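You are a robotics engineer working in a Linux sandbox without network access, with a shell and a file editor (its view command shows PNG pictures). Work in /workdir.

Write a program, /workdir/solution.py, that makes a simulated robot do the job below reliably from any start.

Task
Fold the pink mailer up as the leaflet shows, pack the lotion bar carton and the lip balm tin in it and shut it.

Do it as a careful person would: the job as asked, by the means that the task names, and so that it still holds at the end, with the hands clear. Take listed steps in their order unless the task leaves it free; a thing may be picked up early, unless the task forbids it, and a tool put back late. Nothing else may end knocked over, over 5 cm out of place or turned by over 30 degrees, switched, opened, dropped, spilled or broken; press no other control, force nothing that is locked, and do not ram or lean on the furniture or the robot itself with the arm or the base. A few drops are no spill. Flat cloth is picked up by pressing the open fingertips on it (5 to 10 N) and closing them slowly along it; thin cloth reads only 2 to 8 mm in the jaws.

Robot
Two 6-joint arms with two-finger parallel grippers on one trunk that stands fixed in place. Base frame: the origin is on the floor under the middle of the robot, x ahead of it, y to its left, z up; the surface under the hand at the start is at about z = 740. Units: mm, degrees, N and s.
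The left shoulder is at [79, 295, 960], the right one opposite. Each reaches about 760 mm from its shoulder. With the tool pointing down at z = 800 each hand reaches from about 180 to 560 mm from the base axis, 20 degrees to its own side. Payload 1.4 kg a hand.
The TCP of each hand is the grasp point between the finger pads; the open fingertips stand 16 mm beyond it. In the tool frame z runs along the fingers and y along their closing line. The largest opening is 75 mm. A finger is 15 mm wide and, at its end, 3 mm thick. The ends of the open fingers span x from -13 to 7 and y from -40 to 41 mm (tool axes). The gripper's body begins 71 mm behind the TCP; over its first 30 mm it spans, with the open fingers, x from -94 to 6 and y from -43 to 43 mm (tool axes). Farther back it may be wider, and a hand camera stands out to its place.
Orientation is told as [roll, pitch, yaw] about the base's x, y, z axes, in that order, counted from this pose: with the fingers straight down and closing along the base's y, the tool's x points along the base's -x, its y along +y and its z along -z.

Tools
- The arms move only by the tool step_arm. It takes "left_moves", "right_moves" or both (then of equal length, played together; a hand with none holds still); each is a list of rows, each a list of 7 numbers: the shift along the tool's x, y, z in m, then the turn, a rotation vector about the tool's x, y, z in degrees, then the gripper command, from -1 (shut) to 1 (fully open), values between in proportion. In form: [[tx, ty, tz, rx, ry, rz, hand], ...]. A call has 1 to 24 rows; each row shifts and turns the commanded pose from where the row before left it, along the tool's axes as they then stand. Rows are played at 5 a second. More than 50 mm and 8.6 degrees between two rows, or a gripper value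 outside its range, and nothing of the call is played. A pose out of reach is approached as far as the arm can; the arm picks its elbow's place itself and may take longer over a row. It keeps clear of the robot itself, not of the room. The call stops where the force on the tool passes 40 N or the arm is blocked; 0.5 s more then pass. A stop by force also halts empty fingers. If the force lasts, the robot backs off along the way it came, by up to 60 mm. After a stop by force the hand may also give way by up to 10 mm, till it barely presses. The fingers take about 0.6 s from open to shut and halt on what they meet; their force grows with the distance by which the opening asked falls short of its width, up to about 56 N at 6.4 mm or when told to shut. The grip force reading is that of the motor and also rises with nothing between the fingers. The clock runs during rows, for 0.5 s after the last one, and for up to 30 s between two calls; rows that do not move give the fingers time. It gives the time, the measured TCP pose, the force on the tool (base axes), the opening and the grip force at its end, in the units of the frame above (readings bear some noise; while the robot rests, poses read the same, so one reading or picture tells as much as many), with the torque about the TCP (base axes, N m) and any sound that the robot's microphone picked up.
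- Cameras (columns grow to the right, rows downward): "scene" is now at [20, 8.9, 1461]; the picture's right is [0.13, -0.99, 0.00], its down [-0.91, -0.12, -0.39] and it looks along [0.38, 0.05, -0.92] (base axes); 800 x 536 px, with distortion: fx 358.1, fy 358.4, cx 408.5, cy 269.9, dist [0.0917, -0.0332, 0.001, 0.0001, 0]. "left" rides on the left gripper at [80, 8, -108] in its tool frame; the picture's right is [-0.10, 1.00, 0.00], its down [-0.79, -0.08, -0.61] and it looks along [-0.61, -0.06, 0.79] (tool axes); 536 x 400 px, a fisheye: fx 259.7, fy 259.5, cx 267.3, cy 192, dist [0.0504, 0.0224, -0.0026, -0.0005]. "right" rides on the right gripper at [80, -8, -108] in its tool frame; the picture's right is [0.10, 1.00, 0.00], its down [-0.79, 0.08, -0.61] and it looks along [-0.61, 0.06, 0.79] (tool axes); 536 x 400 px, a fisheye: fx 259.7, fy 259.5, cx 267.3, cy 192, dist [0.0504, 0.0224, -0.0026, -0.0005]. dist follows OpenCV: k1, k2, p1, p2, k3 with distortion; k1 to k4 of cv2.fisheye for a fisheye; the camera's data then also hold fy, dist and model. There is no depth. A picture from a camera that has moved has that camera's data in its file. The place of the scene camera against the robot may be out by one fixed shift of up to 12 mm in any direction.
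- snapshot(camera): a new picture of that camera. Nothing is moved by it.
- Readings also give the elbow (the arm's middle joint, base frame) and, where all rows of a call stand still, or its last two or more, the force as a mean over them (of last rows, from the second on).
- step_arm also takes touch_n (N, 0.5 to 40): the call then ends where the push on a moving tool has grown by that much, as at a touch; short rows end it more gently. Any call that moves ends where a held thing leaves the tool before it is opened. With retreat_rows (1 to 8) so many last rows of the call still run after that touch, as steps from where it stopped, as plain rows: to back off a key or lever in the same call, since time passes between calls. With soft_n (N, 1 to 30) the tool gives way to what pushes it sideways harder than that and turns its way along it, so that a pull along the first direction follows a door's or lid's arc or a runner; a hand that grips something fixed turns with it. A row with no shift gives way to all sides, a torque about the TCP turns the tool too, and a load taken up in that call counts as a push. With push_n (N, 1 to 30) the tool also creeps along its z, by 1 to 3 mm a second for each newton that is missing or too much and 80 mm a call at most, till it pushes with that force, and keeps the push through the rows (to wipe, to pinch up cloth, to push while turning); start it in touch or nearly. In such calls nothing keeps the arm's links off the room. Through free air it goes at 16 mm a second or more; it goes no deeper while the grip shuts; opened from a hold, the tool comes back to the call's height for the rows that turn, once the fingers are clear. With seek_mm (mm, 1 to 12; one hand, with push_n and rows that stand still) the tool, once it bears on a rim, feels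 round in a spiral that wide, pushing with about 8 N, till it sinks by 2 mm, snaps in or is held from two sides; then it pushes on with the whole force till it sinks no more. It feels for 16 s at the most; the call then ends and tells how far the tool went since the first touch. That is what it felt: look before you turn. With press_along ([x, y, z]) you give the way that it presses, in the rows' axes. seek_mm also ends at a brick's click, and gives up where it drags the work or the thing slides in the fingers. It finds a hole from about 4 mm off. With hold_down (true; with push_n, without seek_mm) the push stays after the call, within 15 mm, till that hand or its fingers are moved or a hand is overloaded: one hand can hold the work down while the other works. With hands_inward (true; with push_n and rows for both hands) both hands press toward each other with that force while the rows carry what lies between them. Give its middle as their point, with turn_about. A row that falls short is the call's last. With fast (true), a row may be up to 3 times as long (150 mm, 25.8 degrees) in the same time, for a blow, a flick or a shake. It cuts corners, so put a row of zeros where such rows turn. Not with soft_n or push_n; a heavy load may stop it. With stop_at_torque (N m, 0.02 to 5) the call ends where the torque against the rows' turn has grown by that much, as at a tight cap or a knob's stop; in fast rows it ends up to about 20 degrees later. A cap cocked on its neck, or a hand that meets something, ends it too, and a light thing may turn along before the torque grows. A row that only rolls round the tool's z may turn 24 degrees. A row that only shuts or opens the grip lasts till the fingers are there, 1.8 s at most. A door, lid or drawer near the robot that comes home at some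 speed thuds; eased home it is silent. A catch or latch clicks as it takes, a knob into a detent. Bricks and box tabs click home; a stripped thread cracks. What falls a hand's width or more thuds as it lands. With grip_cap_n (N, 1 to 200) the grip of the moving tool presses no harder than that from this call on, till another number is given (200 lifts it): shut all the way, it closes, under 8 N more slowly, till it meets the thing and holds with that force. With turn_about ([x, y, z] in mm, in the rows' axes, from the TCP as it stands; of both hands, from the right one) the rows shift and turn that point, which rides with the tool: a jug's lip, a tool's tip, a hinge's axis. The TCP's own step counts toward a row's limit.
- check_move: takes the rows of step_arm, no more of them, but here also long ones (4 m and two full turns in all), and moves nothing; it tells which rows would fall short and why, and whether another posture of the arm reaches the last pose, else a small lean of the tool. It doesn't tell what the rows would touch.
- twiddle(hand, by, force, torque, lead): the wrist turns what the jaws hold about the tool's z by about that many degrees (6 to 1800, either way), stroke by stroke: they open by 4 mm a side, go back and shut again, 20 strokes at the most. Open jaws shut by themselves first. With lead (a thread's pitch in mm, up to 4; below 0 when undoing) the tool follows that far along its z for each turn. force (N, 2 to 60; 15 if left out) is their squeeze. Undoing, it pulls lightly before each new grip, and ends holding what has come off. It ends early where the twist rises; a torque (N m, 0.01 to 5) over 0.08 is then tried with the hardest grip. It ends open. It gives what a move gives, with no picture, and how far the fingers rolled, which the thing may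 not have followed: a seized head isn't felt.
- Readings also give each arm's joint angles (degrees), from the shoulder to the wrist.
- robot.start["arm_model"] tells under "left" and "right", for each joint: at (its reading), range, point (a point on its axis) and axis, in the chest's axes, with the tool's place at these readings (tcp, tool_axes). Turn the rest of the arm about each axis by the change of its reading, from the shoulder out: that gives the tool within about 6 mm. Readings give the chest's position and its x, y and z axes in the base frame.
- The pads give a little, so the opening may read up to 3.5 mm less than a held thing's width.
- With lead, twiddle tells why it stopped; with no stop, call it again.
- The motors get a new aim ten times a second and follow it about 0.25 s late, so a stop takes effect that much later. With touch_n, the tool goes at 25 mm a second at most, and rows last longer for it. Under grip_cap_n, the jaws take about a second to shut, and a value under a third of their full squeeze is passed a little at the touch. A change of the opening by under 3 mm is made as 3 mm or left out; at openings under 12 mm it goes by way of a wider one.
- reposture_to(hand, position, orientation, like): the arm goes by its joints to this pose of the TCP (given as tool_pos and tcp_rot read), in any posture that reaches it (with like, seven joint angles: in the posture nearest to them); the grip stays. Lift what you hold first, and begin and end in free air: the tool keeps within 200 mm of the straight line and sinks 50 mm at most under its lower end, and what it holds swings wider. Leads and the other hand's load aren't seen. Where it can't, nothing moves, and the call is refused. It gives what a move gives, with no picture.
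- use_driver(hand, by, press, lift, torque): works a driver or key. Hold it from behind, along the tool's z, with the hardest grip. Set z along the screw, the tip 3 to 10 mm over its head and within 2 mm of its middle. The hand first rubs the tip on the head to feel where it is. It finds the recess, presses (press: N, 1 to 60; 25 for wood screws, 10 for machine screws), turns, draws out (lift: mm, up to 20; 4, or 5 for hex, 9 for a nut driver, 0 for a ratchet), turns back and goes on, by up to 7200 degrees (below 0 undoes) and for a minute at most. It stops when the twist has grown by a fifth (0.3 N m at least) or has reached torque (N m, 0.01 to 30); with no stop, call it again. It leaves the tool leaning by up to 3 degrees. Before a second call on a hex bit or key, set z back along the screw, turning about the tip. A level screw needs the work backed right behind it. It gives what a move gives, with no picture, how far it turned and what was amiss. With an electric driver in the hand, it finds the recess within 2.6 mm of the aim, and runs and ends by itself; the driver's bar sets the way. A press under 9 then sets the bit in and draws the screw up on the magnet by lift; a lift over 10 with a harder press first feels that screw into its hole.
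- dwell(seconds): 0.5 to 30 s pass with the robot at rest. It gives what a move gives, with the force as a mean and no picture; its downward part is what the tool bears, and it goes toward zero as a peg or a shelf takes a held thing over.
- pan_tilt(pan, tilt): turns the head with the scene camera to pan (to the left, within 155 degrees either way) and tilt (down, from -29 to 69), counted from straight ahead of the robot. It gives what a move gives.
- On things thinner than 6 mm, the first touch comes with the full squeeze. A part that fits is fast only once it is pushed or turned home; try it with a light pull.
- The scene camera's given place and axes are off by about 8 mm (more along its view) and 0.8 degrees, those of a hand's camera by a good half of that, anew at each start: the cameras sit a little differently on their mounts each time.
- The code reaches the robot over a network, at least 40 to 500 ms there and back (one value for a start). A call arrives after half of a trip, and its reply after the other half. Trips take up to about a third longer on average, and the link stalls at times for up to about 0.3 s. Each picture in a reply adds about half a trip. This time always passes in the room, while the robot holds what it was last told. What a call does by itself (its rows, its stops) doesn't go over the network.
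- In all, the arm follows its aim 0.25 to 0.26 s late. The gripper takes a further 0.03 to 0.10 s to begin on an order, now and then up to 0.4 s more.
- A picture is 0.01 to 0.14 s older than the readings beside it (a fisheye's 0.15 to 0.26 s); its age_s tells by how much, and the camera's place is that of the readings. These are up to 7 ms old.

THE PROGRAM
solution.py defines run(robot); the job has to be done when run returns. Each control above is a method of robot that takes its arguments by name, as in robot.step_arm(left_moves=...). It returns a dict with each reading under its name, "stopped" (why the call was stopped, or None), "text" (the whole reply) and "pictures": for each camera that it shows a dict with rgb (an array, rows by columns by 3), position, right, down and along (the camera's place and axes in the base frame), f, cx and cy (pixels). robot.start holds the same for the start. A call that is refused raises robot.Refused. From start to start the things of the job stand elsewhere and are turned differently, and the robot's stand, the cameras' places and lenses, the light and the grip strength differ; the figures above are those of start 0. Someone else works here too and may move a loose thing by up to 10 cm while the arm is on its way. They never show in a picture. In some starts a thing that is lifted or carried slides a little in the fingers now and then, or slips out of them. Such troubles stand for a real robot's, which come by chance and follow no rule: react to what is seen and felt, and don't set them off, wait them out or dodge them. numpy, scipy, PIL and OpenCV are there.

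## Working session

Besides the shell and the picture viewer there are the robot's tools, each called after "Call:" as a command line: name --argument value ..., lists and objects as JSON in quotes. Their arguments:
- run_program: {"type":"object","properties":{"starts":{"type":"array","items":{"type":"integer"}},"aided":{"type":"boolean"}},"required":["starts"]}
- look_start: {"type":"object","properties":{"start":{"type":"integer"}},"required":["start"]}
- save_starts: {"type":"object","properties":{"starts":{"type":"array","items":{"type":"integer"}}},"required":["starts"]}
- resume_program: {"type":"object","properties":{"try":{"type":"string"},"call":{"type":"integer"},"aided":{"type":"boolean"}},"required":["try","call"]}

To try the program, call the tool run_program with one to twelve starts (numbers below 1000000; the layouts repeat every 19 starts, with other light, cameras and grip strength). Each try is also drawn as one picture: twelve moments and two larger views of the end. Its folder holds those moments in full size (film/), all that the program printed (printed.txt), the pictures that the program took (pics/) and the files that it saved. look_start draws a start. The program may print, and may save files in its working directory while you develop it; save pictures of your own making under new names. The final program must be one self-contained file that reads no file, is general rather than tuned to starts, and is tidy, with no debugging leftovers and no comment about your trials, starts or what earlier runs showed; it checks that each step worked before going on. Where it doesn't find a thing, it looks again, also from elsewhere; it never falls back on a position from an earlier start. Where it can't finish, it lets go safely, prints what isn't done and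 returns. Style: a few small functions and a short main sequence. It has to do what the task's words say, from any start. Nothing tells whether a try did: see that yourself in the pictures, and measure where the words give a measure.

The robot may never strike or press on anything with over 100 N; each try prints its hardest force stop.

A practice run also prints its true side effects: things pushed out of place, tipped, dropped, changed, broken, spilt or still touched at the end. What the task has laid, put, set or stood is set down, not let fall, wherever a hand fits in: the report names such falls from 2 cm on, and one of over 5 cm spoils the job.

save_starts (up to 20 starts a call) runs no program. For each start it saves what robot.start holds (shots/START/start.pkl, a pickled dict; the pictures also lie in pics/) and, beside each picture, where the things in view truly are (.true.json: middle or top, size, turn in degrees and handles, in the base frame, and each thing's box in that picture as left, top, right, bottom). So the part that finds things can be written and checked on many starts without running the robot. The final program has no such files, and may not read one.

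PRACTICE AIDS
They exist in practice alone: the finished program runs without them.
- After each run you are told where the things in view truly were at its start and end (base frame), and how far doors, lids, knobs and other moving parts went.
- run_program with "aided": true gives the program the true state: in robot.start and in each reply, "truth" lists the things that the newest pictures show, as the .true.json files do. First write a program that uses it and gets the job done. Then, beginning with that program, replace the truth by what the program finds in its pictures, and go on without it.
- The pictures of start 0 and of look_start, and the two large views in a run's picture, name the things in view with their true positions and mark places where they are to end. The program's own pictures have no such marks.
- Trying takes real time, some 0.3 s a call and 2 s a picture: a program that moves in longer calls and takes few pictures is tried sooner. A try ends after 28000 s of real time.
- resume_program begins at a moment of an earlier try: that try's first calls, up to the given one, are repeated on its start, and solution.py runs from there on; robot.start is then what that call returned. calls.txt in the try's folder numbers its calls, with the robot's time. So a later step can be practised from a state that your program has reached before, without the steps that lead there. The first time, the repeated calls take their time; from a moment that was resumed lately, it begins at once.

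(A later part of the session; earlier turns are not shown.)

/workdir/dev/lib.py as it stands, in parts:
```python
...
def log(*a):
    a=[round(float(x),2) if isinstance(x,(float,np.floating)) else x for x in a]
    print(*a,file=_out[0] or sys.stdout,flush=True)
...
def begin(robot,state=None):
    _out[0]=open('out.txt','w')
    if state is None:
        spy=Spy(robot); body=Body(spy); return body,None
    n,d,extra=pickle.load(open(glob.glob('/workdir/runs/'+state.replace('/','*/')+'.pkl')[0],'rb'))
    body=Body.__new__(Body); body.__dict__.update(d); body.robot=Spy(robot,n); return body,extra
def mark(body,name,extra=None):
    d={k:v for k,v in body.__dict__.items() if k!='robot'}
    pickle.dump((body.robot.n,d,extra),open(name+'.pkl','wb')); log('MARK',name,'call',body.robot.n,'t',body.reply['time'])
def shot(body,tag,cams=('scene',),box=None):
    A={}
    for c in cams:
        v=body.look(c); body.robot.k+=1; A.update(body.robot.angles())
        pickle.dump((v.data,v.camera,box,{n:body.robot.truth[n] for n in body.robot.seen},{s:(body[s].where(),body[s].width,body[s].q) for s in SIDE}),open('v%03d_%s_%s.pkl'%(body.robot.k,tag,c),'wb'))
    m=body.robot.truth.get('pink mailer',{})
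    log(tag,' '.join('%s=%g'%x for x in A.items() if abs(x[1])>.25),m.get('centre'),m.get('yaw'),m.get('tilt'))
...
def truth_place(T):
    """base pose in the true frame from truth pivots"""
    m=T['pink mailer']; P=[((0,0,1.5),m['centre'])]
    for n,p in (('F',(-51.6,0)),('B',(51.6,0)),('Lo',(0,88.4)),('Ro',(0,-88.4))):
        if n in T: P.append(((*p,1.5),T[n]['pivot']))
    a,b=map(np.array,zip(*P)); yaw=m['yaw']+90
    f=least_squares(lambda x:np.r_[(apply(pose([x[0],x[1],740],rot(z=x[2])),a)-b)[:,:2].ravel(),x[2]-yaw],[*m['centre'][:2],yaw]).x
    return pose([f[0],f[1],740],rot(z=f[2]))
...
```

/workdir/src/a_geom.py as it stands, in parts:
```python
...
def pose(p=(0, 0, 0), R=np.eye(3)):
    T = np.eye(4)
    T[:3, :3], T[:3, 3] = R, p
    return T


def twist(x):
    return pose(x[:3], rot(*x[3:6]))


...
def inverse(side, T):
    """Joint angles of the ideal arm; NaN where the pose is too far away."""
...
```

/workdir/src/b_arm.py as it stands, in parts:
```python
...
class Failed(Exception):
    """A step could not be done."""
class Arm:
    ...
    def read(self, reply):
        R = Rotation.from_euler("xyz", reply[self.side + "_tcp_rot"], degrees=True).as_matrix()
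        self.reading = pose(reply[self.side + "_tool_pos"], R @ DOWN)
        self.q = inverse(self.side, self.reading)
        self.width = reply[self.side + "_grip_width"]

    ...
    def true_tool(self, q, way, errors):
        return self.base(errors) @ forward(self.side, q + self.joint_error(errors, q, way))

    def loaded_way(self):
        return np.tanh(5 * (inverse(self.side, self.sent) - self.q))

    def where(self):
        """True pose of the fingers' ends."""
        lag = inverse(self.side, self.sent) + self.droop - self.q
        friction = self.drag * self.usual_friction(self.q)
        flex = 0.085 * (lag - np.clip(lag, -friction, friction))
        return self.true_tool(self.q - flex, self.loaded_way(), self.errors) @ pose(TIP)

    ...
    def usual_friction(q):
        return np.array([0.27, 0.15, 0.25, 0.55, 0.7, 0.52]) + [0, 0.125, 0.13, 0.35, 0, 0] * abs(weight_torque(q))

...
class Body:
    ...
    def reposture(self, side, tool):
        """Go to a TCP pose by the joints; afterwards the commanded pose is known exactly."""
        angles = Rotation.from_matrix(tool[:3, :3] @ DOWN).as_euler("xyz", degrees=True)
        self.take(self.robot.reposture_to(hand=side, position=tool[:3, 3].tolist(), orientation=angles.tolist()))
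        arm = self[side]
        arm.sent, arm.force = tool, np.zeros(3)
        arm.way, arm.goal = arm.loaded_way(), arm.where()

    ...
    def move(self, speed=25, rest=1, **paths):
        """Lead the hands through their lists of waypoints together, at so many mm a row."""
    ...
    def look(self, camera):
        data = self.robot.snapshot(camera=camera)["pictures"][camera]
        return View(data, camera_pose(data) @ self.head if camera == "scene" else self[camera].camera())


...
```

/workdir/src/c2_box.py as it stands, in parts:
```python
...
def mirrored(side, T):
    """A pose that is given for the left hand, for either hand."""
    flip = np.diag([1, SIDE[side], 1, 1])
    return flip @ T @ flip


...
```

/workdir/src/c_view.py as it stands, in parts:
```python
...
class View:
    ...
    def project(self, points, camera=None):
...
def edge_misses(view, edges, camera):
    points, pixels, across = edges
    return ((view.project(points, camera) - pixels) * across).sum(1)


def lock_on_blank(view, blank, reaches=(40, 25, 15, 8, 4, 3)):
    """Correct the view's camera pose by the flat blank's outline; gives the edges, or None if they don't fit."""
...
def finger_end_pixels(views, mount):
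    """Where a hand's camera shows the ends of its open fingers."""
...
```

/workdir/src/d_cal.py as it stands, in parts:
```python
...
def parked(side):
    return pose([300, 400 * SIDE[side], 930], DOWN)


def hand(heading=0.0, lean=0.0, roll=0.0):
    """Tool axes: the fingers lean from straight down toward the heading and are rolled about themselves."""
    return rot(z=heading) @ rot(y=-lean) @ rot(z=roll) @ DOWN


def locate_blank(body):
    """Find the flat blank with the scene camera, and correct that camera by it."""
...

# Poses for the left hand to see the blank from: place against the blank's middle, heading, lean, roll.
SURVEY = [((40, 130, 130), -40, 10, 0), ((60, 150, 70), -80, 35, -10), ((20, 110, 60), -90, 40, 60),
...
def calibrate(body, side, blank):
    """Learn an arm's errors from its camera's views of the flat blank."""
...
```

```bash
cd /workdir; cat dev/lib.py dev/preview.py dev/sheet.py solution.py
```

```text
"""dev loader: all of src plus helpers"""
import glob,pickle,sys,os,time
for _f in sorted(glob.glob('/workdir/src/*.py')): exec(compile(open(_f).read(),_f,'exec'))
np.set_printoptions(precision=1,suppress=True,linewidth=170)
_out=[None]
def log(*a):
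    a=[round(float(x),2) if isinstance(x,(float,np.floating)) else x for x in a]
    print(*a,file=_out[0] or sys.stdout,flush=True)
SHORT={'front wall':'F','back wall':'B','lid':'lid','tuck flap':'tuck'}
for _s in SIDE:
    for _a,_b in (('front ear','fe'),('back ear','be'),('outer wall','o'),('wall top','t'),('inner wall','i'),('lid wing','w')): SHORT[_s+' '+_a]=_s[0].upper()+_b
class Spy:
    """records calls, truth and pictures"""
    def __init__(s,robot,n=0):
        s.r=robot; s.start=robot.start; s.Refused=robot.Refused; s.n=n; s.truth={}; s.seen=set(); s.note(robot.start); s.k=0
    def note(s,r):
        if 'truth' in r:
            s.seen=set()
            for t in r['truth']:
                n=t['name'].replace('pink mailer ',''); n=SHORT.get(n,n); s.truth[n]=t; s.seen.add(n)
    def __getattr__(s,name):
        def call(**k):
            s.n+=1; r=getattr(s.r,name)(**k); s.note(r)
            for l in r['text'].splitlines():
                if any(w in l for w in ('sound','click','thud','heard','short','reach')): log('  TEXT',l)
            return r
        return call
    def angles(s): return {n:round(s.truth[n]['now'],1) for n in SHORT.values() if n in s.seen}
def begin(robot,state=None):
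    _out[0]=open('out.txt','w')
    if state is None:
        spy=Spy(robot); body=Body(spy); return body,None
    n,d,extra=pickle.load(open(glob.glob('/workdir/runs/'+state.replace('/','*/')+'.pkl')[0],'rb'))
    body=Body.__new__(Body); body.__dict__.update(d); body.robot=Spy(robot,n); return body,extra
def mark(body,name,extra=None):
    d={k:v for k,v in body.__dict__.items() if k!='robot'}
    pickle.dump((body.robot.n,d,extra),open(name+'.pkl','wb')); log('MARK',name,'call',body.robot.n,'t',body.reply['time'])
def shot(body,tag,cams=('scene',),box=None):
    A={}
    for c in cams:
        v=body.look(c); body.robot.k+=1; A.update(body.robot.angles())
        pickle.dump((v.data,v.camera,box,{n:body.robot.truth[n] for n in body.robot.seen},{s:(body[s].where(),body[s].width,body[s].q) for s in SIDE}),open('v%03d_%s_%s.pkl'%(body.robot.k,tag,c),'wb'))
    m=body.robot.truth.get('pink mailer',{})
    log(tag,' '.join('%s=%g'%x for x in A.items() if abs(x[1])>.25),m.get('centre'),m.get('yaw'),m.get('tilt'))
def tell(body,tag,box,*sides):
    o=[]
    for s in sides:
        a=body[s]; w=(inv(box)@a.where())[:3,3]; o+=[s[0],w,'err',w-(inv(box)@a.goal)[:3,3],'w',a.width]
    m=body.robot.truth.get('pink mailer',{})
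    log(tag,*o,' '.join('%s=%g'%x for x in body.robot.angles().items() if abs(x[1])>.25),*[int(x) for x in m.get('centre',[])],m.get('yaw'),m.get('tilt'))
def low(p,R,w):
    """tip pose with the lower finger's end at p"""
    y=R[:,1]*-np.sign(R[2,1]); return pose(np.array(p,float)-y*(w/2+1.5),R)
def track_flat(body,side,blank):
    view=body.look(side)
    for reach in (25,12,6,3):
        points, pixels, across = outline_edges(view, blank, reach)
        local = apply(inv(blank), points)
        fit = least_squares(lambda x: edge_misses(view, (apply(blank @ slide(x), local), pixels, across), None), np.zeros(3), loss="cauchy", f_scale=reach / 4)
        blank = blank @ slide(fit.x)
    return blank
def true_box(body):
    m=body.robot.truth['pink mailer']; return pose([*m['centre'][:2],740],rot(z=m['yaw']+90))
def est_force(a,M):
    """force that the tip puts on things, mailer frame"""
    q=a.q; here=apply(forward(a.side,q),TIP)
    L=np.array([apply(forward(a.side,q+d),TIP)-here for d in np.eye(6)*.1])/np.radians(100)
    fr=a.drag*a.usual_friction(q)
    t=(inverse(a.side,a.sent)-q+a.droop-fr*a.way)*a.STIFFNESS; w=1/(fr*a.STIFFNESS)
    return M[:3,:3].T@np.linalg.lstsq(L*w[:,None],t*w,rcond=None)[0]
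LONG={'F':'front','B':'back','lid':'lid','tuck':'tuck'}
for _s in SIDE:
    for _a,_b in (('front ear','fe'),('back ear','be'),('outer','o'),('top','t'),('inner','i'),('wing','w')): LONG[_s[0].upper()+_b]=_s+' '+_a
def layouts():
    import json
    o=[]
    for k in range(19):
        T={t['name']:t for t in json.load(open(glob.glob(f'/workdir/shots/{k}/pics/*scene*.true.json')[0]))['things']}
        m=T['pink mailer']; o.append((pose([*m['centre'][:2],740],rot(z=m['yaw']+90)),T))
    return o
def truth_place(T):
    """base pose in the true frame from truth pivots"""
    m=T['pink mailer']; P=[((0,0,1.5),m['centre'])]
    for n,p in (('F',(-51.6,0)),('B',(51.6,0)),('Lo',(0,88.4)),('Ro',(0,-88.4))):
        if n in T: P.append(((*p,1.5),T[n]['pivot']))
    a,b=map(np.array,zip(*P)); yaw=m['yaw']+90
    f=least_squares(lambda x:np.r_[(apply(pose([x[0],x[1],740],rot(z=x[2])),a)-b)[:,:2].ravel(),x[2]-yaw],[*m['centre'][:2],yaw]).x
    return pose([f[0],f[1],740],rot(z=f[2]))
def true_mailer(body):
    r=body.robot; T={n:r.truth[n] for n in r.seen}
    return Mailer(body.to_mine@truth_place(T if 'pink mailer' in T else r.truth)).bent({LONG[n]:t['now'] for n,t in r.truth.items() if n in LONG})
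def link(body,M,start):
    import json
    T={SHORT.get(t['name'].replace('pink mailer ',''),t['name']):t for t in json.load(open(glob.glob(f'/workdir/shots/{start}/pics/*scene*.true.json')[0]))['things']}
    body.to_mine=M@inv(truth_place(T))
"""offline kinematic preview with clearance report"""
import sys; sys.path.insert(0,'/workdir/dev')
import lib, kin
from lib import *
from scipy.spatial import cKDTree
SEC=np.array([(16,-3,7,2.5),(0,-19,6.5,5),(-20,-43,6.5,12),(-45,-75,6.5,27),(-62,-94,6.5,30),(-71,-94,6.5,30)],float)
def _finger():
    P=[]
    for z in np.r_[np.arange(16,-20,-3.),np.arange(-20,-72,-5.)]:
        a,b,t=[np.interp(-z,-SEC[:,0],SEC[:,i]) for i in (1,2,3)]
        for x in np.linspace(a,b,int((b-a)/4)+2):
            tt=2.5+(t-2.5)*min(1,(x-a)/(b-a)*2+.3)
            P+=[(x,0,z),(x,tt,z)]
        P+=[(b,y,z) for y in np.arange(0,t,4)]
    return np.array(P)
def _box(lo,hi,d=5):
    g=np.stack(np.meshgrid(*[np.linspace(a,b,int((b-a)/d)+2) for a,b in zip(lo,hi)],indexing='ij'),-1).reshape(-1,3)
    return g[((abs(g-lo)<1e-6)|(abs(g-hi)<1e-6)).any(1)]
def _caps(a,b,r):
    a,b=np.array(a,float),np.array(b,float); d=unit(b-a); u=unit(np.cross(d,[.3,.5,.8])); v=np.cross(d,u); L=norm(b-a)
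    return np.array([a+d*t+(u*np.cos(p)+v*np.sin(p))*np.sqrt(max(0,r*r-(t-np.clip(t,0,L))**2)) for t in np.arange(-r+2,L+r,10) for p in np.arange(0,6.28,.35)])
FING=_finger(); BODY=np.r_[_box([-94,-43,-101],[6,43,-71]),_caps([-44,0,-110],[-44,0,-166],33)]
CAM=np.r_[_box([64,-8,-124],[96,24,-92]),_box([6,0,-108],[66,16,-95])]
def parts(side,T,w):
    s=SIDE[side]; f=FING+[0,w/2,0]; f=np.r_[f,f*[1,-1,1]]
    o={'tip':apply(T,f[f[:,2]>-8]),'finger':apply(T,f[f[:,2]<=-8]),'body':apply(T,BODY),'cam':apply(T,CAM*[1,s,1])}
    q=inverse(side,T)
    if not np.isnan(q).any():
        a,b,c,wr=kin.fk(side,q,True)[1]; o['arm']=np.r_[_caps(c,wr,36),_caps(b,c,36)]
    return o
def panel_dist(box,name,P):
    L=apply(inv(box.frame(name)),P); o=np.array(PANELS[name][2],float)
    m=(abs(L[:,2])<40)&(L[:,:2]>o.min(0)-40).all(1)&(L[:,:2]<o.max(0)+40).all(1)
    if not m.any(): return 40
    L=L[m]; e=np.roll(o,-1,0)-o; r=L[:,None,:2]-o; t=np.clip((r*e).sum(-1)/(e*e).sum(-1),0,1); d=norm(r-t[...,None]*e,axis=-1).min(1)
    ins=(((o[:,1]>L[:,1:2])!=(np.roll(o,-1,0)[:,1]>L[:,1:2]))&(r[...,0]<e[:,0]*r[...,1]/(e[:,1]+1e-9))).sum(1)%2==1
    dist=np.where(ins,abs(L[:,2]),np.hypot(d,L[:,2]))-1.5
    cut=ins&(abs(L[:,2])<1.0)
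    return -d[cut].max() if cut.any() else dist.min()
class Fake:
    Refused=Exception; n=0; k=0; truth={}; seen=set()
    def __init__(s): s.start=pickle.load(open('/workdir/shots/3/start.pkl','rb'))
    def angles(s): return {}
class Preview(Body):
    def __init__(s):
        super().__init__(Fake()); s.box=None; s.worst={}; s.frames=[]; s.reply={'time':0}; s.quiet=False; s.total={}
        for side,a in s.arms.items():
            a.errors=a.errors*0; a.goal=parked(side)@pose(TIP); a.sent=parked(side); a.q=a.joints_for(a.goal); a.cmd=a.sent
            def row(tip,force,opening,trim=0,a=a):
                try: a.cmd=Arm.row(a,tip,force,opening,trim)
                except Failed: s.note(a.side[0]+' REACH',-99,0); a.goal,a.force,a.opening=tip,force,opening; return a.cmd
                s.check(a); return a.cmd
            a.row=row; a.where=lambda a=a:a.goal
        PV[0]=s
    def note(s,k,v,lim):
        if v<lim: s.worst[k]=min(s.worst.get(k,99),v)
    def check(s,a):
        c=a.side[0]; o=s[OTHER[a.side]]; q=a.joints_for(a.goal); qc=q+a.give(q,a.force)
        for j in range(6): s.note('%s J%d'%(c,j+1),min(min(q[j],qc[j])-(LIMITS[j,0] if j!=2 else 20),LIMITS[j,1]-max(q[j],qc[j])),10)
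        P=parts(a.side,a.goal@pose(-TIP),a.opening); C=np.concatenate(list(parts(a.side,a.cmd,a.opening).values())); A=np.concatenate(list(P.values()))
        for k in ('finger','body','cam'): s.note(c+' '+k+'/table',P[k][:,2].min()-TABLE,10)
        for tag,X in (('',A),('*',C)): s.note(c+' plate'+tag,np.hypot(np.maximum(X[:,0]-158,0),np.maximum(abs(X[:,2]-883)-10,0)).min(),35)
        for tag,X,T in (('',A,o.goal@pose(-TIP)),('*',C,o.cmd)):
            s.note('hands'+tag,cKDTree(X[::2]).query(np.concatenate(list(parts(o.side,T,o.opening).values()))[::2],distance_upper_bound=70)[0].min(),55)
        s.note('far',-A[A[:,2]<1000,0].max() if (A[:,2]<1000).any() else 0,-570)
        if s.box is not None:
            for arm in (a,o):
                PP=P if arm is a else parts(o.side,o.goal@pose(-TIP),o.opening)
                for k,X in PP.items():
                    for n in PANELS: s.note('%s %s/%s'%(arm.side[0],k,n),panel_dist(s.box,n,X),{'tip':-1,'finger':0}.get(k,8))
    def play(s,aims,**k):
        for side in aims[0]:
            a=s[side]; q=a.joints_for(a.goal); a.sent=a.cmd; a.width=max(a.opening,3)
            if not np.isnan(q).any(): a.q=q
    def settle(s,*a,**k): pass
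    def report(s,tag):
        if not s.quiet: print('%-14s'%str(tag),', '.join('%s %d'%x for x in s.worst.items()))
        for k,v in s.worst.items(): s.total[k]=min(v,s.total.get(k,99))
        s.worst={}; s.frames.append((str(tag),s.box,{k:(a.goal,a.opening) for k,a in s.arms.items()}))
    def draw(s,pat='',views=((-140,30),),cols=4,path='/tmp/p.png'):
        import re; from scipy.spatial import ConvexHull
        o=[]
        for tag,box,hands in s.frames:
            if not re.search(pat,tag): continue
            for az,el in views:
                im=np.full((300,400,3),255,np.uint8); V=np.array([[-sin(az),cos(az),0],[cos(az)*sin(el),sin(az)*sin(el),-cos(el)],[cos(az)*cos(el),sin(az)*cos(el),sin(el)]]); c=box.place[:3,3]+[0,0,80]
                P=[];C=[]
                for n,(_,_,ol) in PANELS.items():
                    ol=np.array(ol,float); m=np.zeros((600,600),np.uint8); cv2.fillPoly(m,[np.int32(ol+300)],1); cv2.polylines(m,[np.int32(ol+300)],True,2); y,x=np.nonzero(m)
                    F=box.frame(n); P.append(apply(F,np.c_[x-300,y-300,0*x])); C.append(np.where(m[y,x][:,None]==2,[90,0,0],np.array([255,170,190])*(.65+.35*abs(F[:3,2]@[.3,.5,.81]))))
                for side,(T,w) in hands.items():
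                    for k,X in parts(side,T@pose(-TIP),w).items():
                        for d in ((0,0),(1.2,0),(0,1.2),(1.2,1.2)): P.append(X+V[0]*d[0]+V[1]*d[1]); C.append(np.tile({'tip':[255,0,0],'finger':[0,0,0],'body':[90,90,160],'cam':[0,150,0],'arm':[170,170,170]}[k],(len(X),1)))
                P=(np.concatenate(P)-c)@V.T; C=np.concatenate(C); i=np.argsort(P[:,2]); u=np.int32(P[i,:2]*.8+[200,150]); m=(u>=0).all(1)&(u<[400,300]).all(1); im[u[m,1],u[m,0]]=C[i][m]
                cv2.putText(im,tag,(3,14),0,.5,(0,0,255),1); o.append(im)
        while len(o)%cols: o.append(o[0]*0)
        cv2.imwrite(path,np.vstack([np.hstack(o[i:i+cols]) for i in range(0,len(o),cols)])[...,::-1])
PV=[None]
_way=Mailer.way
def way(self,*a,**k):
    w=_way(self,*a,**k); w.box=self.bent({}); return w
Mailer.way=way
_tow=Way.toward
def toward(self,other,t):
    b=getattr(other,'box',None); s=PV[0]
    if b is not None:
        if not hasattr(self,'box'): self.box=s.box or b
        a=self.box; s.box=Mailer(between(a.place,b.place,t),{k:a.angles[k]*(1-t)+b.angles[k]*t for k in a.angles})
    return _tow(self,other,t)
Way.toward=toward
"""sheet.py RUN [pattern] [cols]: contact sheet of saved views"""
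import sys; sys.path.insert(0,'/workdir/dev')
from lib import *
import re
d=glob.glob('/workdir/runs/%s*'%sys.argv[1])[0]; pat=sys.argv[2] if len(sys.argv)>2 else ''; cols=int(sys.argv[3]) if len(sys.argv)>3 else 4
o=[]; W,H=(400,300) if cols>3 else (536,400)
for f in sorted(glob.glob(d+'/v*.pkl')):
    if not re.search(pat,os.path.basename(f)): continue
    data,cam,box,*_=pickle.load(open(f,'rb')); im=data['rgb']
    if 'scene' in f:
        x,y=View(data,cam).project(apply(box,[20,0,40]) if box is not None else [400,0,780]).astype(int); im=im[max(0,y-90):y+90,x-120:x+120]
    im=cv2.resize(im,(W,H),interpolation=cv2.INTER_CUBIC); cv2.putText(im,os.path.basename(f)[1:-4],(3,14),0,.5,(0,0,255),1); o.append(im)
while len(o)%cols: o.append(o[0]*0)
cv2.imwrite('/tmp/a.png',np.vstack([np.hstack(o[i:i+cols]) for i in range(0,len(o),cols)])[...,::-1])
import sys; sys.path.insert(0,'/workdir/dev')
from lib import *
def run(robot):
    body,M=begin(robot,'006/cal'); a=body['left']; link(body,M,3); box=Mailer(M)
    hold(body,'right',box,(5,0),hand(-65,25),75,28); tell(body,'held',M,'right'); log(body.reply['right_contact_force'])
    mark(body,'held',M)
    A=lambda t,f:rot(x=-t)@hand(0,f)
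    for t,f,N,top in ((8,30,3.5,8),(8,30,5,8),(18,30,4,8),(8,15,4,8),(8,30,5,50)):
        def W(y,z,b=0,F=(0,0,0)): return box.bent({'back':b}).touch('left','tuck',(232,y,z),A(t,f),60,F)
        log('---',t,f,N)
        body.move(left=[W(84,50),W(82,8)]); body.settle('left')
        body.move(left=[W(82,0),W(82,0,0,(0,0,-4))],speed=3); z=-a.lag()[2]
        body.move(left=[W(82,z,0,(0,0,-3)),W(70,z,0,(0,-1.5,-3)),W(70,z,0,(0,-N,-2))],speed=3); tell(body,'in',M,'left'); log('    ',z,est_force(a,M))
        body.move(left=[W(70,z,b,(0,-N,1)) for b in np.arange(4,top+1,4)],speed=8); tell(body,'up',M,'left'); log('    ',est_force(a,M))
        for k in range(2): body.take(body.robot.dwell(seconds=2)); tell(body,'wait',M)
        body.move(left=[W(85,z,top)]); tell(body,'out',M)
    shot(body,'end',('left','scene'),box.place); mark(body,'end',M)
```

```bash
cd /workdir; cat > solution.py <<'EOF'
import sys; sys.path.insert(0,'/workdir/dev')
from lib import *
def run(robot):
    body,_=begin(robot); t0=time.time()
    T=dict(body.robot.truth)
    for side in SIDE: body.reposture(side,parked(side))
    M=locate_blank(body); body.to_mine=M@inv(truth_place(body.robot.truth))
    shot(body,'flat',('scene',),M)
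    for side in SIDE: calibrate(body,side,M)
    shot(body,'cal',('scene',),M)
    mark(body,'cal',M); log('real',time.time()-t0, os.popen('date').read())
EOF
```

```text
(no output)
```

Call:
run_program --starts '[0,5,7,15]' --aided true

```text
start 0: the program crashed; ended at 28 s after 22 calls; force stops 0; side effects: none; picture: runs/048_start0/film.png
truly, at the start (base frame, mm): pink mailer middle [286.0, 73.0, 741.0], turned -77.0 degrees; lotion bar carton middle [354.0, 320.0, 749.0], turned -67.0 degrees; pink mailer inside top [290.0, 74.0, 743.0], turned -77.0 degrees; lip balm tin middle [362.0, -288.0, 748.0], turned -95.0 degrees; pink mailer right wall top middle [321.0, -76.0, 741.0], turned to -0.0 degrees (shut 90.0, open 0.0); pink mailer right outer wall middle [313.0, -43.0, 741.0], turned to -0.0 degrees (shut 90.0, open 0.0); pink mailer right inner wall middle [328.0, -108.0, 741.0], turned to -0.0 degrees (shut 90.0, open 0.0); pink mailer right back ear middle [389.0, -13.0, 741.0], turned to 0.0 degrees (shut 90.0, open 0.0); pink mailer right front ear middle [232.0, -50.0, 741.0], turned to -0.0 degrees (shut 90.0, open 0.0); pink mailer left back ear middle [340.0, 196.0, 741.0], turned to 0.0 degrees (shut 90.0, open 0.0); pink mailer left wall top middle [251.0, 222.0, 741.0], turned to -0.0 degrees (shut 90.0, open 0.0); pink mailer left outer wall middle [259.0, 189.0, 741.0], turned to -0.0 degrees (shut 90.0, open 0.0); pink mailer left inner wall middle [244.0, 254.0, 741.0], turned to -0.0 degrees (shut 90.0, open 0.0); pink mailer left lid wing middle [422.0, 206.0, 741.0], turned to 0.0 degrees (shut 90.0, open 0.0); pink mailer right lid wing middle [467.0, 13.0, 741.0], turned to 0.0 degrees (shut 90.0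, open 0.0); pink mailer back wall middle [366.0, 92.0, 741.0], turned to -0.0 degrees (shut 90.0, open 0.0)
truly, at the end (base frame, mm): pink mailer middle [286.0, 73.0, 741.0], turned -77.0 degrees; lotion bar carton middle [354.0, 320.0, 749.0], turned -67.0 degrees; pink mailer inside top [290.0, 74.0, 743.0], turned -77.0 degrees; lip balm tin middle [362.0, -288.0, 748.0], turned -95.0 degrees; pink mailer front wall middle [206.0, 54.0, 741.0], turned to 0.0 degrees (shut 90.0, open 0.0); pink mailer left outer wall middle [259.0, 189.0, 741.0], turned to -0.0 degrees (shut 90.0, open 0.0); pink mailer left front ear middle [183.0, 159.0, 741.0], turned to -0.0 degrees (shut 90.0, open 0.0); pink mailer back wall middle [366.0, 92.0, 741.0], turned to -0.0 degrees (shut 90.0, open 0.0); pink mailer left wall top middle [251.0, 222.0, 741.0], turned to -0.0 degrees (shut 90.0, open 0.0); pink mailer left back ear middle [340.0, 196.0, 741.0], turned to 0.0 degrees (shut 90.0, open 0.0); pink mailer left inner wall middle [244.0, 254.0, 741.0], turned to -0.0 degrees (shut 90.0, open 0.0); pink mailer right front ear middle [232.0, -50.0, 741.0], turned to -0.0 degrees (shut 90.0, open 0.0); pink mailer right outer wall middle [313.0, -43.0, 741.0], turned to -0.0 degrees (shut 90.0, open 0.0); pink mailer right back ear middle [389.0, -13.0, 741.0], turned to 0.0 degrees (shut 90.0, open 0.0); pink mailer right wall top middle [321.0, -76.0, 741.0], turned to -0.0 degrees (shut 90.0, open 0.0); pink mailer lid middle [444.0, 110.0, 741.0], turned to -0.0 degrees (shut 90.0, open 0.0)
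truly, parts that move: pink mailer right wall top turns from 90 (shut) to 0 (open) degrees: -0 at the start, -0 to -0 on the way, -0 at the end; pink mailer right outer wall turns from 90 (shut) to 0 (open) degrees: -0 at the start, -0 to -0 on the way, -0 at the end; pink mailer right inner wall turns from 90 (shut) to 0 (open) degrees: -0 at the start, -0 to -0 on the way, -0 at the end; pink mailer right back ear turns from 90 (shut) to 0 (open) degrees: 0 at the start, 0 to 0 on the way, 0 at the end; pink mailer right front ear turns from 90 (shut) to 0 (open) degrees: -0 at the start, -0 to -0 on the way, -0 at the end; pink mailer left back ear turns from 90 (shut) to 0 (open) degrees: 0 at the start, 0 to 0 on the way, 0 at the end; pink mailer left wall top turns from 90 (shut) to 0 (open) degrees: -0 at the start, -0 to -0 on the way, -0 at the end; pink mailer left outer wall turns from 90 (shut) to 0 (open) degrees: -0 at the start, -0 to -0 on the way, -0 at the end
Traceback (most recent call last):
  File "solution.py", line 9, in run
    for side in SIDE: calibrate(body,side,M)
                      ~~~~~~~~~^^^^^^^^^^^^^
  File "/workdir/src/d_cal.py", line 42, in calibrate
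    body.move(**{side: Way(tip, 75)}, speed=35, rest=3)
    ~~~~~~~~~^^^^^^^^^^^^^^^^^^^^^^^^^^^^^^^^^^^^^^^^^^
  File "/workdir/src/b_arm.py", line 162, in move
    self.play(aims + aims[-1:] * rest)
    ~~~~~~~~~^^^^^^^^^^^^^^^^^^^^^^^^^
  File "/workdir/src/b_arm.py", line 145, in play
    raise Failed("a move ended early: %s" % stop)
lib.Failed: a move ended early: a row fell short

start 5: the program ran to its end; ended at 55 s after 34 calls; force stops 0; side effects: none; picture: runs/048_start5/film.png
truly, at the start (base frame, mm): pink mailer middle [448.0, -75.0, 741.0], turned -62.0 degrees; lotion bar carton middle [542.0, 263.0, 749.0], turned -123.0 degrees; pink mailer inside top [452.0, -73.0, 743.0], turned -62.0 degrees; lip balm tin middle [557.0, -346.0, 748.0], turned -69.0 degrees; pink mailer left inner wall middle [362.0, 90.0, 741.0], turned to -0.0 degrees (shut 90.0, open 0.0); pink mailer left wall top middle [377.0, 60.0, 741.0], turned to -0.0 degrees (shut 90.0, open 0.0); pink mailer left outer wall middle [393.0, 30.0, 741.0], turned to -0.0 degrees (shut 90.0, open 0.0); pink mailer left front ear middle [327.0, -17.0, 741.0], turned to -0.0 degrees (shut 90.0, open 0.0); pink mailer left back ear middle [470.0, 57.0, 741.0], turned to 0.0 degrees (shut 90.0, open 0.0); pink mailer front wall middle [376.0, -113.0, 741.0], turned to 0.0 degrees (shut 90.0, open 0.0); pink mailer left lid wing middle [546.0, 88.0, 741.0], turned to 0.0 degrees (shut 90.0, open 0.0); pink mailer back wall middle [521.0, -37.0, 741.0], turned to -0.0 degrees (shut 90.0, open 0.0); pink mailer lid middle [592.0, 0.0, 741.0], turned to -0.0 degrees (shut 90.0, open 0.0); pink mailer right front ear middle [426.0, -208.0, 741.0], turned to -0.0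 degrees (shut 90.0, open 0.0); pink mailer right outer wall middle [503.0, -181.0, 741.0], turned to -0.0 degrees (shut 90.0, open 0.0); pink mailer right back ear middle [569.0, -133.0, 741.0], turned to 0.0 degrees (shut 90.0, open 0.0)
truly, at the end (base frame, mm): pink mailer middle [448.0, -75.0, 741.0], turned -62.0 degrees; lotion bar carton middle [542.0, 263.0, 749.0], turned -123.0 degrees; pink mailer inside top [452.0, -73.0, 743.0], turned -62.0 degrees; lip balm tin middle [557.0, -346.0, 748.0], turned -69.0 degrees; pink mailer right front ear middle [426.0, -208.0, 741.0], turned to -0.0 degrees (shut 90.0, open 0.0); pink mailer right inner wall middle [534.0, -240.0, 741.0], turned to -0.0 degrees (shut 90.0, open 0.0); pink mailer right wall top middle [519.0, -211.0, 741.0], turned to -0.0 degrees (shut 90.0, open 0.0); pink mailer front wall middle [376.0, -113.0, 741.0], turned to 0.0 degrees (shut 90.0, open 0.0); pink mailer right outer wall middle [503.0, -181.0, 741.0], turned to -0.0 degrees (shut 90.0, open 0.0); pink mailer left inner wall middle [362.0, 90.0, 741.0], turned to -0.0 degrees (shut 90.0, open 0.0); pink mailer left wall top middle [377.0, 60.0, 741.0], turned to -0.0 degrees (shut 90.0, open 0.0); pink mailer left outer wall middle [393.0, 30.0, 741.0], turned to -0.0 degrees (shut 90.0, open 0.0); pink mailer left back ear middle [470.0, 57.0, 741.0], turned to 0.0 degrees (shut 90.0, open 0.0); pink mailer right back ear middle [569.0, -133.0, 741.0], turned to 0.0 degrees (shut 90.0, open 0.0); pink mailer left lid wing middle [546.0, 88.0, 741.0], turned to 0.0 degrees (shut 90.0, open 0.0); pink mailer left front ear middle [327.0, -17.0, 741.0], turned to -0.0 degrees (shut 90.0, open 0.0)
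truly, parts that move: pink mailer left inner wall turns from 90 (shut) to 0 (open) degrees: -0 at the start, -0 to -0 on the way, -0 at the end; pink mailer left wall top turns from 90 (shut) to 0 (open) degrees: -0 at the start, -0 to -0 on the way, -0 at the end; pink mailer left outer wall turns from 90 (shut) to 0 (open) degrees: -0 at the start, -0 to -0 on the way, -0 at the end; pink mailer left front ear turns from 90 (shut) to 0 (open) degrees: -0 at the start, -0 to -0 on the way, -0 at the end; pink mailer left back ear turns from 90 (shut) to 0 (open) degrees: 0 at the start, 0 to 0 on the way, 0 at the end; pink mailer front wall turns from 90 (shut) to 0 (open) degrees: 0 at the start, 0 to 0 on the way, 0 at the end; pink mailer left lid wing turns from 90 (shut) to 0 (open) degrees: 0 at the start, 0 to 0 on the way, 0 at the end; pink mailer back wall turns from 90 (shut) to 0 (open) degrees: -0 at the start, -0 to -0 on the way, -0 at the end

start 7: the program crashed; ended at 17 s after 11 calls; force stops 0; side effects: none; picture: runs/048_start7/film.png
truly, at the start (base frame, mm): pink mailer middle [451.0, -112.0, 741.0], turned -119.0 degrees; lotion bar carton middle [564.0, 212.0, 749.0], turned -99.0 degrees; pink mailer inside top [454.0, -114.0, 743.0], turned -119.0 degrees; lip balm tin middle [575.0, -368.0, 748.0], turned -84.0 degrees; pink mailer right inner wall middle [360.0, -274.0, 741.0], turned to -0.0 degrees (shut 90.0, open 0.0); pink mailer right wall top middle [376.0, -245.0, 741.0], turned to -0.0 degrees (shut 90.0, open 0.0); pink mailer right outer wall middle [393.0, -216.0, 741.0], turned to -0.0 degrees (shut 90.0, open 0.0); pink mailer right back ear middle [469.0, -245.0, 741.0], turned to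 0.0 degrees (shut 90.0, open 0.0)
truly, at the end (base frame, mm): pink mailer middle [451.0, -112.0, 741.0], turned -119.0 degrees; pink mailer inside top [454.0, -114.0, 743.0], turned -119.0 degrees; lip balm tin middle [575.0, -368.0, 748.0], turned -84.0 degrees; pink mailer front wall middle [379.0, -72.0, 741.0], turned to 0.0 degrees (shut 90.0, open 0.0); pink mailer left front ear middle [433.0, 21.0, 741.0], turned to -0.0 degrees (shut 90.0, open 0.0); pink mailer left outer wall middle [509.0, -8.0, 741.0], turned to -0.0 degrees (shut 90.0, open 0.0); pink mailer right front ear middle [328.0, -167.0, 741.0], turned to -0.0 degrees (shut 90.0, open 0.0); pink mailer back wall middle [522.0, -152.0, 741.0], turned to -0.0 degrees (shut 90.0, open 0.0); pink mailer right outer wall middle [393.0, -216.0, 741.0], turned to -0.0 degrees (shut 90.0, open 0.0); pink mailer left wall top middle [525.0, 21.0, 741.0], turned to -0.0 degrees (shut 90.0, open 0.0); pink mailer left back ear middle [574.0, -58.0, 741.0], turned to 0.0 degrees (shut 90.0, open 0.0); pink mailer left inner wall middle [542.0, 50.0, 741.0], turned to -0.0 degrees (shut 90.0, open 0.0); pink mailer right wall top middle [376.0, -245.0, 741.0], turned to -0.0 degrees (shut 90.0, open 0.0); pink mailer right back ear middle [469.0, -245.0, 741.0], turned to 0.0 degrees (shut 90.0, open 0.0); pink mailer right inner wall middle [360.0, -274.0, 741.0], turned to -0.0 degrees (shut 90.0, open 0.0); pink mailer lid middle [593.0, -191.0, 741.0], turned to -0.0 degrees (shut 90.0, open 0.0)
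truly, parts that move: pink mailer right inner wall turns from 90 (shut) to 0 (open) degrees: -0 at the start, -0 to -0 on the way, -0 at the end; pink mailer right wall top turns from 90 (shut) to 0 (open) degrees: -0 at the start, -0 to -0 on the way, -0 at the end; pink mailer right outer wall turns from 90 (shut) to 0 (open) degrees: -0 at the start, -0 to -0 on the way, -0 at the end; pink mailer right back ear turns from 90 (shut) to 0 (open) degrees: 0 at the start, 0 to 0 on the way, 0 at the end; pink mailer right front ear turns from 90 (shut) to 0 (open) degrees: -0 at the start, -0 to -0 on the way, -0 at the end; pink mailer right lid wing turns from 90 (shut) to 0 (open) degrees: 0 at the start, 0 to 0 on the way, 0 at the end; pink mailer back wall turns from 90 (shut) to 0 (open) degrees: -0 at the start, -0 to -0 on the way, -0 at the end; pink mailer front wall turns from 90 (shut) to 0 (open) degrees: 0 at the start, 0 to 0 on the way, 0 at the end
Traceback (most recent call last):
  File "solution.py", line 9, in run
    for side in SIDE: calibrate(body,side,M)
                      ~~~~~~~~~^^^^^^^^^^^^^
  File "/workdir/src/d_cal.py", line 51, in calibrate
    raise Failed("the %s hand's camera did not see the mailer well enough" % side)
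lib.Failed: the left hand's camera did not see the mailer well enough

start 15: the program ran to its end; ended at 69 s after 46 calls; force stops 0; side effects: none; picture: runs/048_start15/film.png
truly, at the start (base frame, mm): pink mailer middle [343.0, 109.0, 741.0], turned -117.0 degrees; lotion bar carton middle [438.0, 383.0, 749.0], turned -123.0 degrees; pink mailer inside top [346.0, 107.0, 743.0], turned -117.0 degrees; lip balm tin middle [441.0, -247.0, 748.0], turned -92.0 degrees; pink mailer right wall top middle [274.0, -28.0, 741.0], turned to -0.0 degrees (shut 90.0, open 0.0); pink mailer right inner wall middle [259.0, -57.0, 741.0], turned to -0.0 degrees (shut 90.0, open 0.0); pink mailer right back ear middle [367.0, -24.0, 741.0], turned to 0.0 degrees (shut 90.0, open 0.0); pink mailer right outer wall middle [289.0, 2.0, 741.0], turned to -0.0 degrees (shut 90.0, open 0.0); pink mailer right lid wing middle [443.0, -53.0, 741.0], turned to 0.0 degrees (shut 90.0, open 0.0); pink mailer right front ear middle [223.0, 49.0, 741.0], turned to -0.0 degrees (shut 90.0, open 0.0); pink mailer back wall middle [416.0, 72.0, 741.0], turned to -0.0 degrees (shut 90.0, open 0.0); pink mailer lid middle [488.0, 35.0, 741.0], turned to -0.0 degrees (shut 90.0, open 0.0); pink mailer front wall middle [270.0, 145.0, 741.0], turned to 0.0 degrees (shut 90.0, open 0.0); pink mailer tuck flap middle [557.0, 1.0, 741.0], turned to -0.0 degrees (shut 90.0, open 0.0); pink mailer left back ear middle [463.0, 168.0, 741.0], turned to 0.0 degrees (shut 90.0, open 0.0); pink mailer left lid wing middle [533.0, 124.0, 741.0], turned to 0.0 degrees (shut 90.0, open 0.0)
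truly, at the end (base frame, mm): pink mailer middle [343.0, 109.0, 741.0], turned -117.0 degrees; lotion bar carton middle [438.0, 383.0, 749.0], turned -123.0 degrees; pink mailer inside top [346.0, 107.0, 743.0], turned -117.0 degrees; lip balm tin middle [441.0, -247.0, 748.0], turned -92.0 degrees; pink mailer left front ear middle [319.0, 241.0, 741.0], turned to -0.0 degrees (shut 90.0, open 0.0); pink mailer left inner wall middle [426.0, 275.0, 741.0], turned to -0.0 degrees (shut 90.0, open 0.0); pink mailer left wall top middle [412.0, 245.0, 741.0], turned to -0.0 degrees (shut 90.0, open 0.0); pink mailer left outer wall middle [396.0, 215.0, 741.0], turned to -0.0 degrees (shut 90.0, open 0.0); pink mailer front wall middle [270.0, 145.0, 741.0], turned to 0.0 degrees (shut 90.0, open 0.0); pink mailer left back ear middle [463.0, 168.0, 741.0], turned to 0.0 degrees (shut 90.0, open 0.0); pink mailer back wall middle [416.0, 72.0, 741.0], turned to -0.0 degrees (shut 90.0, open 0.0); pink mailer right front ear middle [223.0, 49.0, 741.0], turned to -0.0 degrees (shut 90.0, open 0.0); pink mailer left lid wing middle [533.0, 124.0, 741.0], turned to 0.0 degrees (shut 90.0, open 0.0); pink mailer right inner wall middle [259.0, -57.0, 741.0], turned to -0.0 degrees (shut 90.0, open 0.0); pink mailer right wall top middle [274.0, -28.0, 741.0], turned to -0.0 degrees (shut 90.0, open 0.0); pink mailer right outer wall middle [289.0, 2.0, 741.0], turned to -0.0 degrees (shut 90.0, open 0.0)
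truly, parts that move: pink mailer right wall top turns from 90 (shut) to 0 (open) degrees: -0 at the start, -0 to -0 on the way, -0 at the end; pink mailer right inner wall turns from 90 (shut) to 0 (open) degrees: -0 at the start, -0 to -0 on the way, -0 at the end; pink mailer right back ear turns from 90 (shut) to 0 (open) degrees: 0 at the start, 0 to 0 on the way, 0 at the end; pink mailer right outer wall turns from 90 (shut) to 0 (open) degrees: -0 at the start, -0 to -0 on the way, -0 at the end; pink mailer right lid wing turns from 90 (shut) to 0 (open) degrees: 0 at the start, 0 to 0 on the way, 0 at the end; pink mailer right front ear turns from 90 (shut) to 0 (open) degrees: -0 at the start, -0 to -0 on the way, -0 at the end; pink mailer back wall turns from 90 (shut) to 0 (open) degrees: -0 at the start, -0 to -0 on the way, -0 at the end; pink mailer lid turns from 90 (shut) to 0 (open) degrees: -0 at the start, -0 to -0 on the way, -0 at the end
```

```bash
cd /workdir; for d in $(ls -d runs/* | tail -4); do echo $d; cut -c1-220 $d/out.txt; done
```

```text
runs/048_start0
flat  [286.0, 73.0, 741.0] -77.0 0
  TEXT left hand out of reach, approached as far as the arm can: row 5 (row 5: the arm would meet the robot's body; short by 7.0 mm and 4.0 degrees)
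  STOP a row fell short
runs/048_start15
flat  [343.0, 109.0, 741.0] -117.0 0
left 12 0.12 [ 0.1 -0.5 -0.5 -1.9  5.4  9.8  1.3  0.2 -0.2  1.2  0.7  2.5 -4.1  0.2  0.4  0.1  0.   0.   0.8  0.2  0.1  6.2] [-0.   0.2  0.1  0.1 -0.  -0.1] [0.9 1.1 1.  0.9 0.9 1.2]
right 7 0.79 [ -1.    3.5 -10.3  -4.  -11.8  29.9  20.6  -1.6   3.2  -2.8  19.5  -0.4  -4.3   0.2  -4.6  -0.6  -0.3   0.3   4.2  -0.1  -0.4  -9.9] [-0.   0.4 -0.7 -0.1 -0.  -0. ] [ 0.5  0.9 -0.2  1.1  0.9  1.3]
cal  [343.0, 109.0, 741.0] -117.0 0
MARK cal call 46 t 68.9
real 50.54 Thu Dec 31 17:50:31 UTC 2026

runs/048_start5
flat  [448.0, -75.0, 741.0] -62.0 0
left 5 0.09 [-0.2 -0.   0.3 -0.5 -1.   7.2  0.7  0.8 -0.4  0.4 -5.2 -0.9 -4.3 -0.6  0.4 -0.3  0.  -0.   0.7  0.1  0.1 -1.8] [ 0.1  0.2 -0.1  0.1 -0.   0.1] [0.6 0.9 0.2 0.5 1.2 1.2]
right 8 0.12 [  0.4  -0.9  -4.   -0.2 -18.1   3.2   1.3  -0.4  -0.8   0.4   0.   -3.1   4.1  -0.1   0.3   0.1   0.1   0.    0.9   0.1   0.    2.6] [ 0.   0.3  0.   0.1  0.1 -0.1] [0.5 1.  0.6 0.7 1.1 1.1]
cal  [448.0, -75.0, 741.0] -62.0 0
MARK cal call 34 t 55.1
real 39.99 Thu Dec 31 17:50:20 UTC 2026

runs/048_start7
flat  [451.0, -112.0, 741.0] -119.0 0
```

```bash
cd /workdir; python - <<'EOF'
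import re
s=open('src/d_cal.py').read()
i=s.index('# Poses for the left hand to see')
s=s[:i]+'''# Poses that take the left hand through its working postures: fingertips' place and height, heading, lean, roll.
SURVEY = [((420, 160, 130), -40, 10, 0), ((440, 180, 70), -80, 35, -10), ((400, 140, 60), -90, 40, 60),
          ((470, 90, 70), -90, 25, 85), ((470, 60, 110), -50, 0, 50), ((450, 0, 70), 20, 20, -30),
          ((400, -40, 90), -45, 25, -25), ((360, 10, 60), -60, 0, -50), ((350, 70, 70), -20, 30, -65),
          ((410, 50, 120), -75, 15, 0), ((480, 120, 60), -30, 20, 20), ((420, 90, 60), -130, 20, 80)]


def survey(body, side):
    """Pictures from a hand's camera, each with the arm's joint angles and the way that they went."""
    arm, shots, rests = body[side], [], []
    for (x, y, z), *axes in SURVEY:
        body.move(**{side: Way(mirrored(side, pose([x, y, TABLE + z], hand(*axes))), 75)}, speed=35, rest=3)
        rests.append((arm.q - inverse(side, arm.sent), arm.way * arm.usual_friction(arm.q), abs(arm.way) == 1))
        shots.append((body.look(side), arm.q, arm.loaded_way()))
    body.move(**{side: Way(parked(side))}, speed=40, rest=0)
    lag, friction, valid = map(np.array, zip(*rests))
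    for j in range(6):
        def misses(x):
            return np.r_[((x[0] - x[1] * friction[:, j] - lag[:, j]) * valid[:, j]), 0.5 * x[0], 0.3 * (x[1] - 1)]
        arm.droop[j], arm.drag[j] = least_squares(misses, [0, 1], loss="soft_l1", f_scale=0.15).x
    return shots


def calibrate(arm, shots, blank):
    """Learn an arm's errors from its camera's views of the flat blank."""
    ends = finger_end_pixels([view for view, _, _ in shots], arm.mount)
    for reaches in ((40, 25, 15, 8, 4, 3), (12, 6, 4, 3)):
        good = []
        for view, q, way in shots:
            view.camera = arm.true_tool(q, way, arm.errors) @ arm.mount @ twist(arm.errors[10:16])
            edges = lock_on_blank(view, blank, reaches)
            if edges:
                good.append((view, [part[abs(edge_misses(view, edges, None)) < 1] for part in edges], q, way))
        while len(good) >= 4:
            errors, misfits = fit_errors(arm, good, ends)
            log(arm.side, np.round(misfits * 100).astype(int))  # DEV
            if misfits.max() < 1.2:
                arm.errors = errors
                break
            good.pop(misfits.argmax())
    if len(good) < 6:
        raise Failed("the %s hand's camera did not see the mailer well enough" % arm.side)
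    log(arm.side, arm.errors, arm.droop, arm.drag)  # DEV
    arm.goal = arm.where()


def fit_errors(arm, shots, ends):
    """The errors that fit the views best, and by how many pixels each view is then off."""
    def view_misses(errors):
        mount = arm.mount @ twist(errors[10:16])
        return [edge_misses(view, edges, arm.true_tool(q, way, errors) @ mount) for view, edges, q, way in shots]

    def misses(errors):
        fingers = shots[0][0].project(FINGER_ENDS, arm.mount @ twist(errors[10:16])) - ends
        return np.r_[0.35 * np.concatenate(view_misses(errors)), (errors - arm.USUAL) / arm.SPREAD, 3 * fingers.ravel()]
    errors = least_squares(misses, arm.errors, x_scale=arm.SPREAD, max_nfev=12).x
    return errors, np.array([np.median(abs(part)) for part in view_misses(errors)])
'''
open('src/d_cal.py','w').write(s)
s=open('dev/lib.py').read()
s+='''def fresh(robot):
    body,_=begin(robot)
    for side in SIDE: body.reposture(side,parked(side))
    M=locate_blank(body); body.to_mine=M@inv(truth_place(body.robot.truth))
    shot(body,'flat',('scene',),M)
    for side in SIDE:
        shots=survey(body,side); pickle.dump((body[side],[(v.data,q,w) for v,q,w in shots],M),open('survey_%s.pkl'%side,'wb'))
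        calibrate(body[side],shots,M)
    mark(body,'cal',M); return body,M
def quiet(f):
    def run(robot):
        try: f(robot)
        except Exception:
            import traceback; log(traceback.format_exc()[-900:])
        robot.pan_tilt(pan=0,tilt=-25)
    return run
'''
open('dev/lib.py','w').write(s)
EOF
cat > solution.py <<'EOF'
import sys; sys.path.insert(0,'/workdir/dev')
from lib import *
@quiet
def run(robot):
    fresh(robot)
EOF
```

```text
(no output)
```

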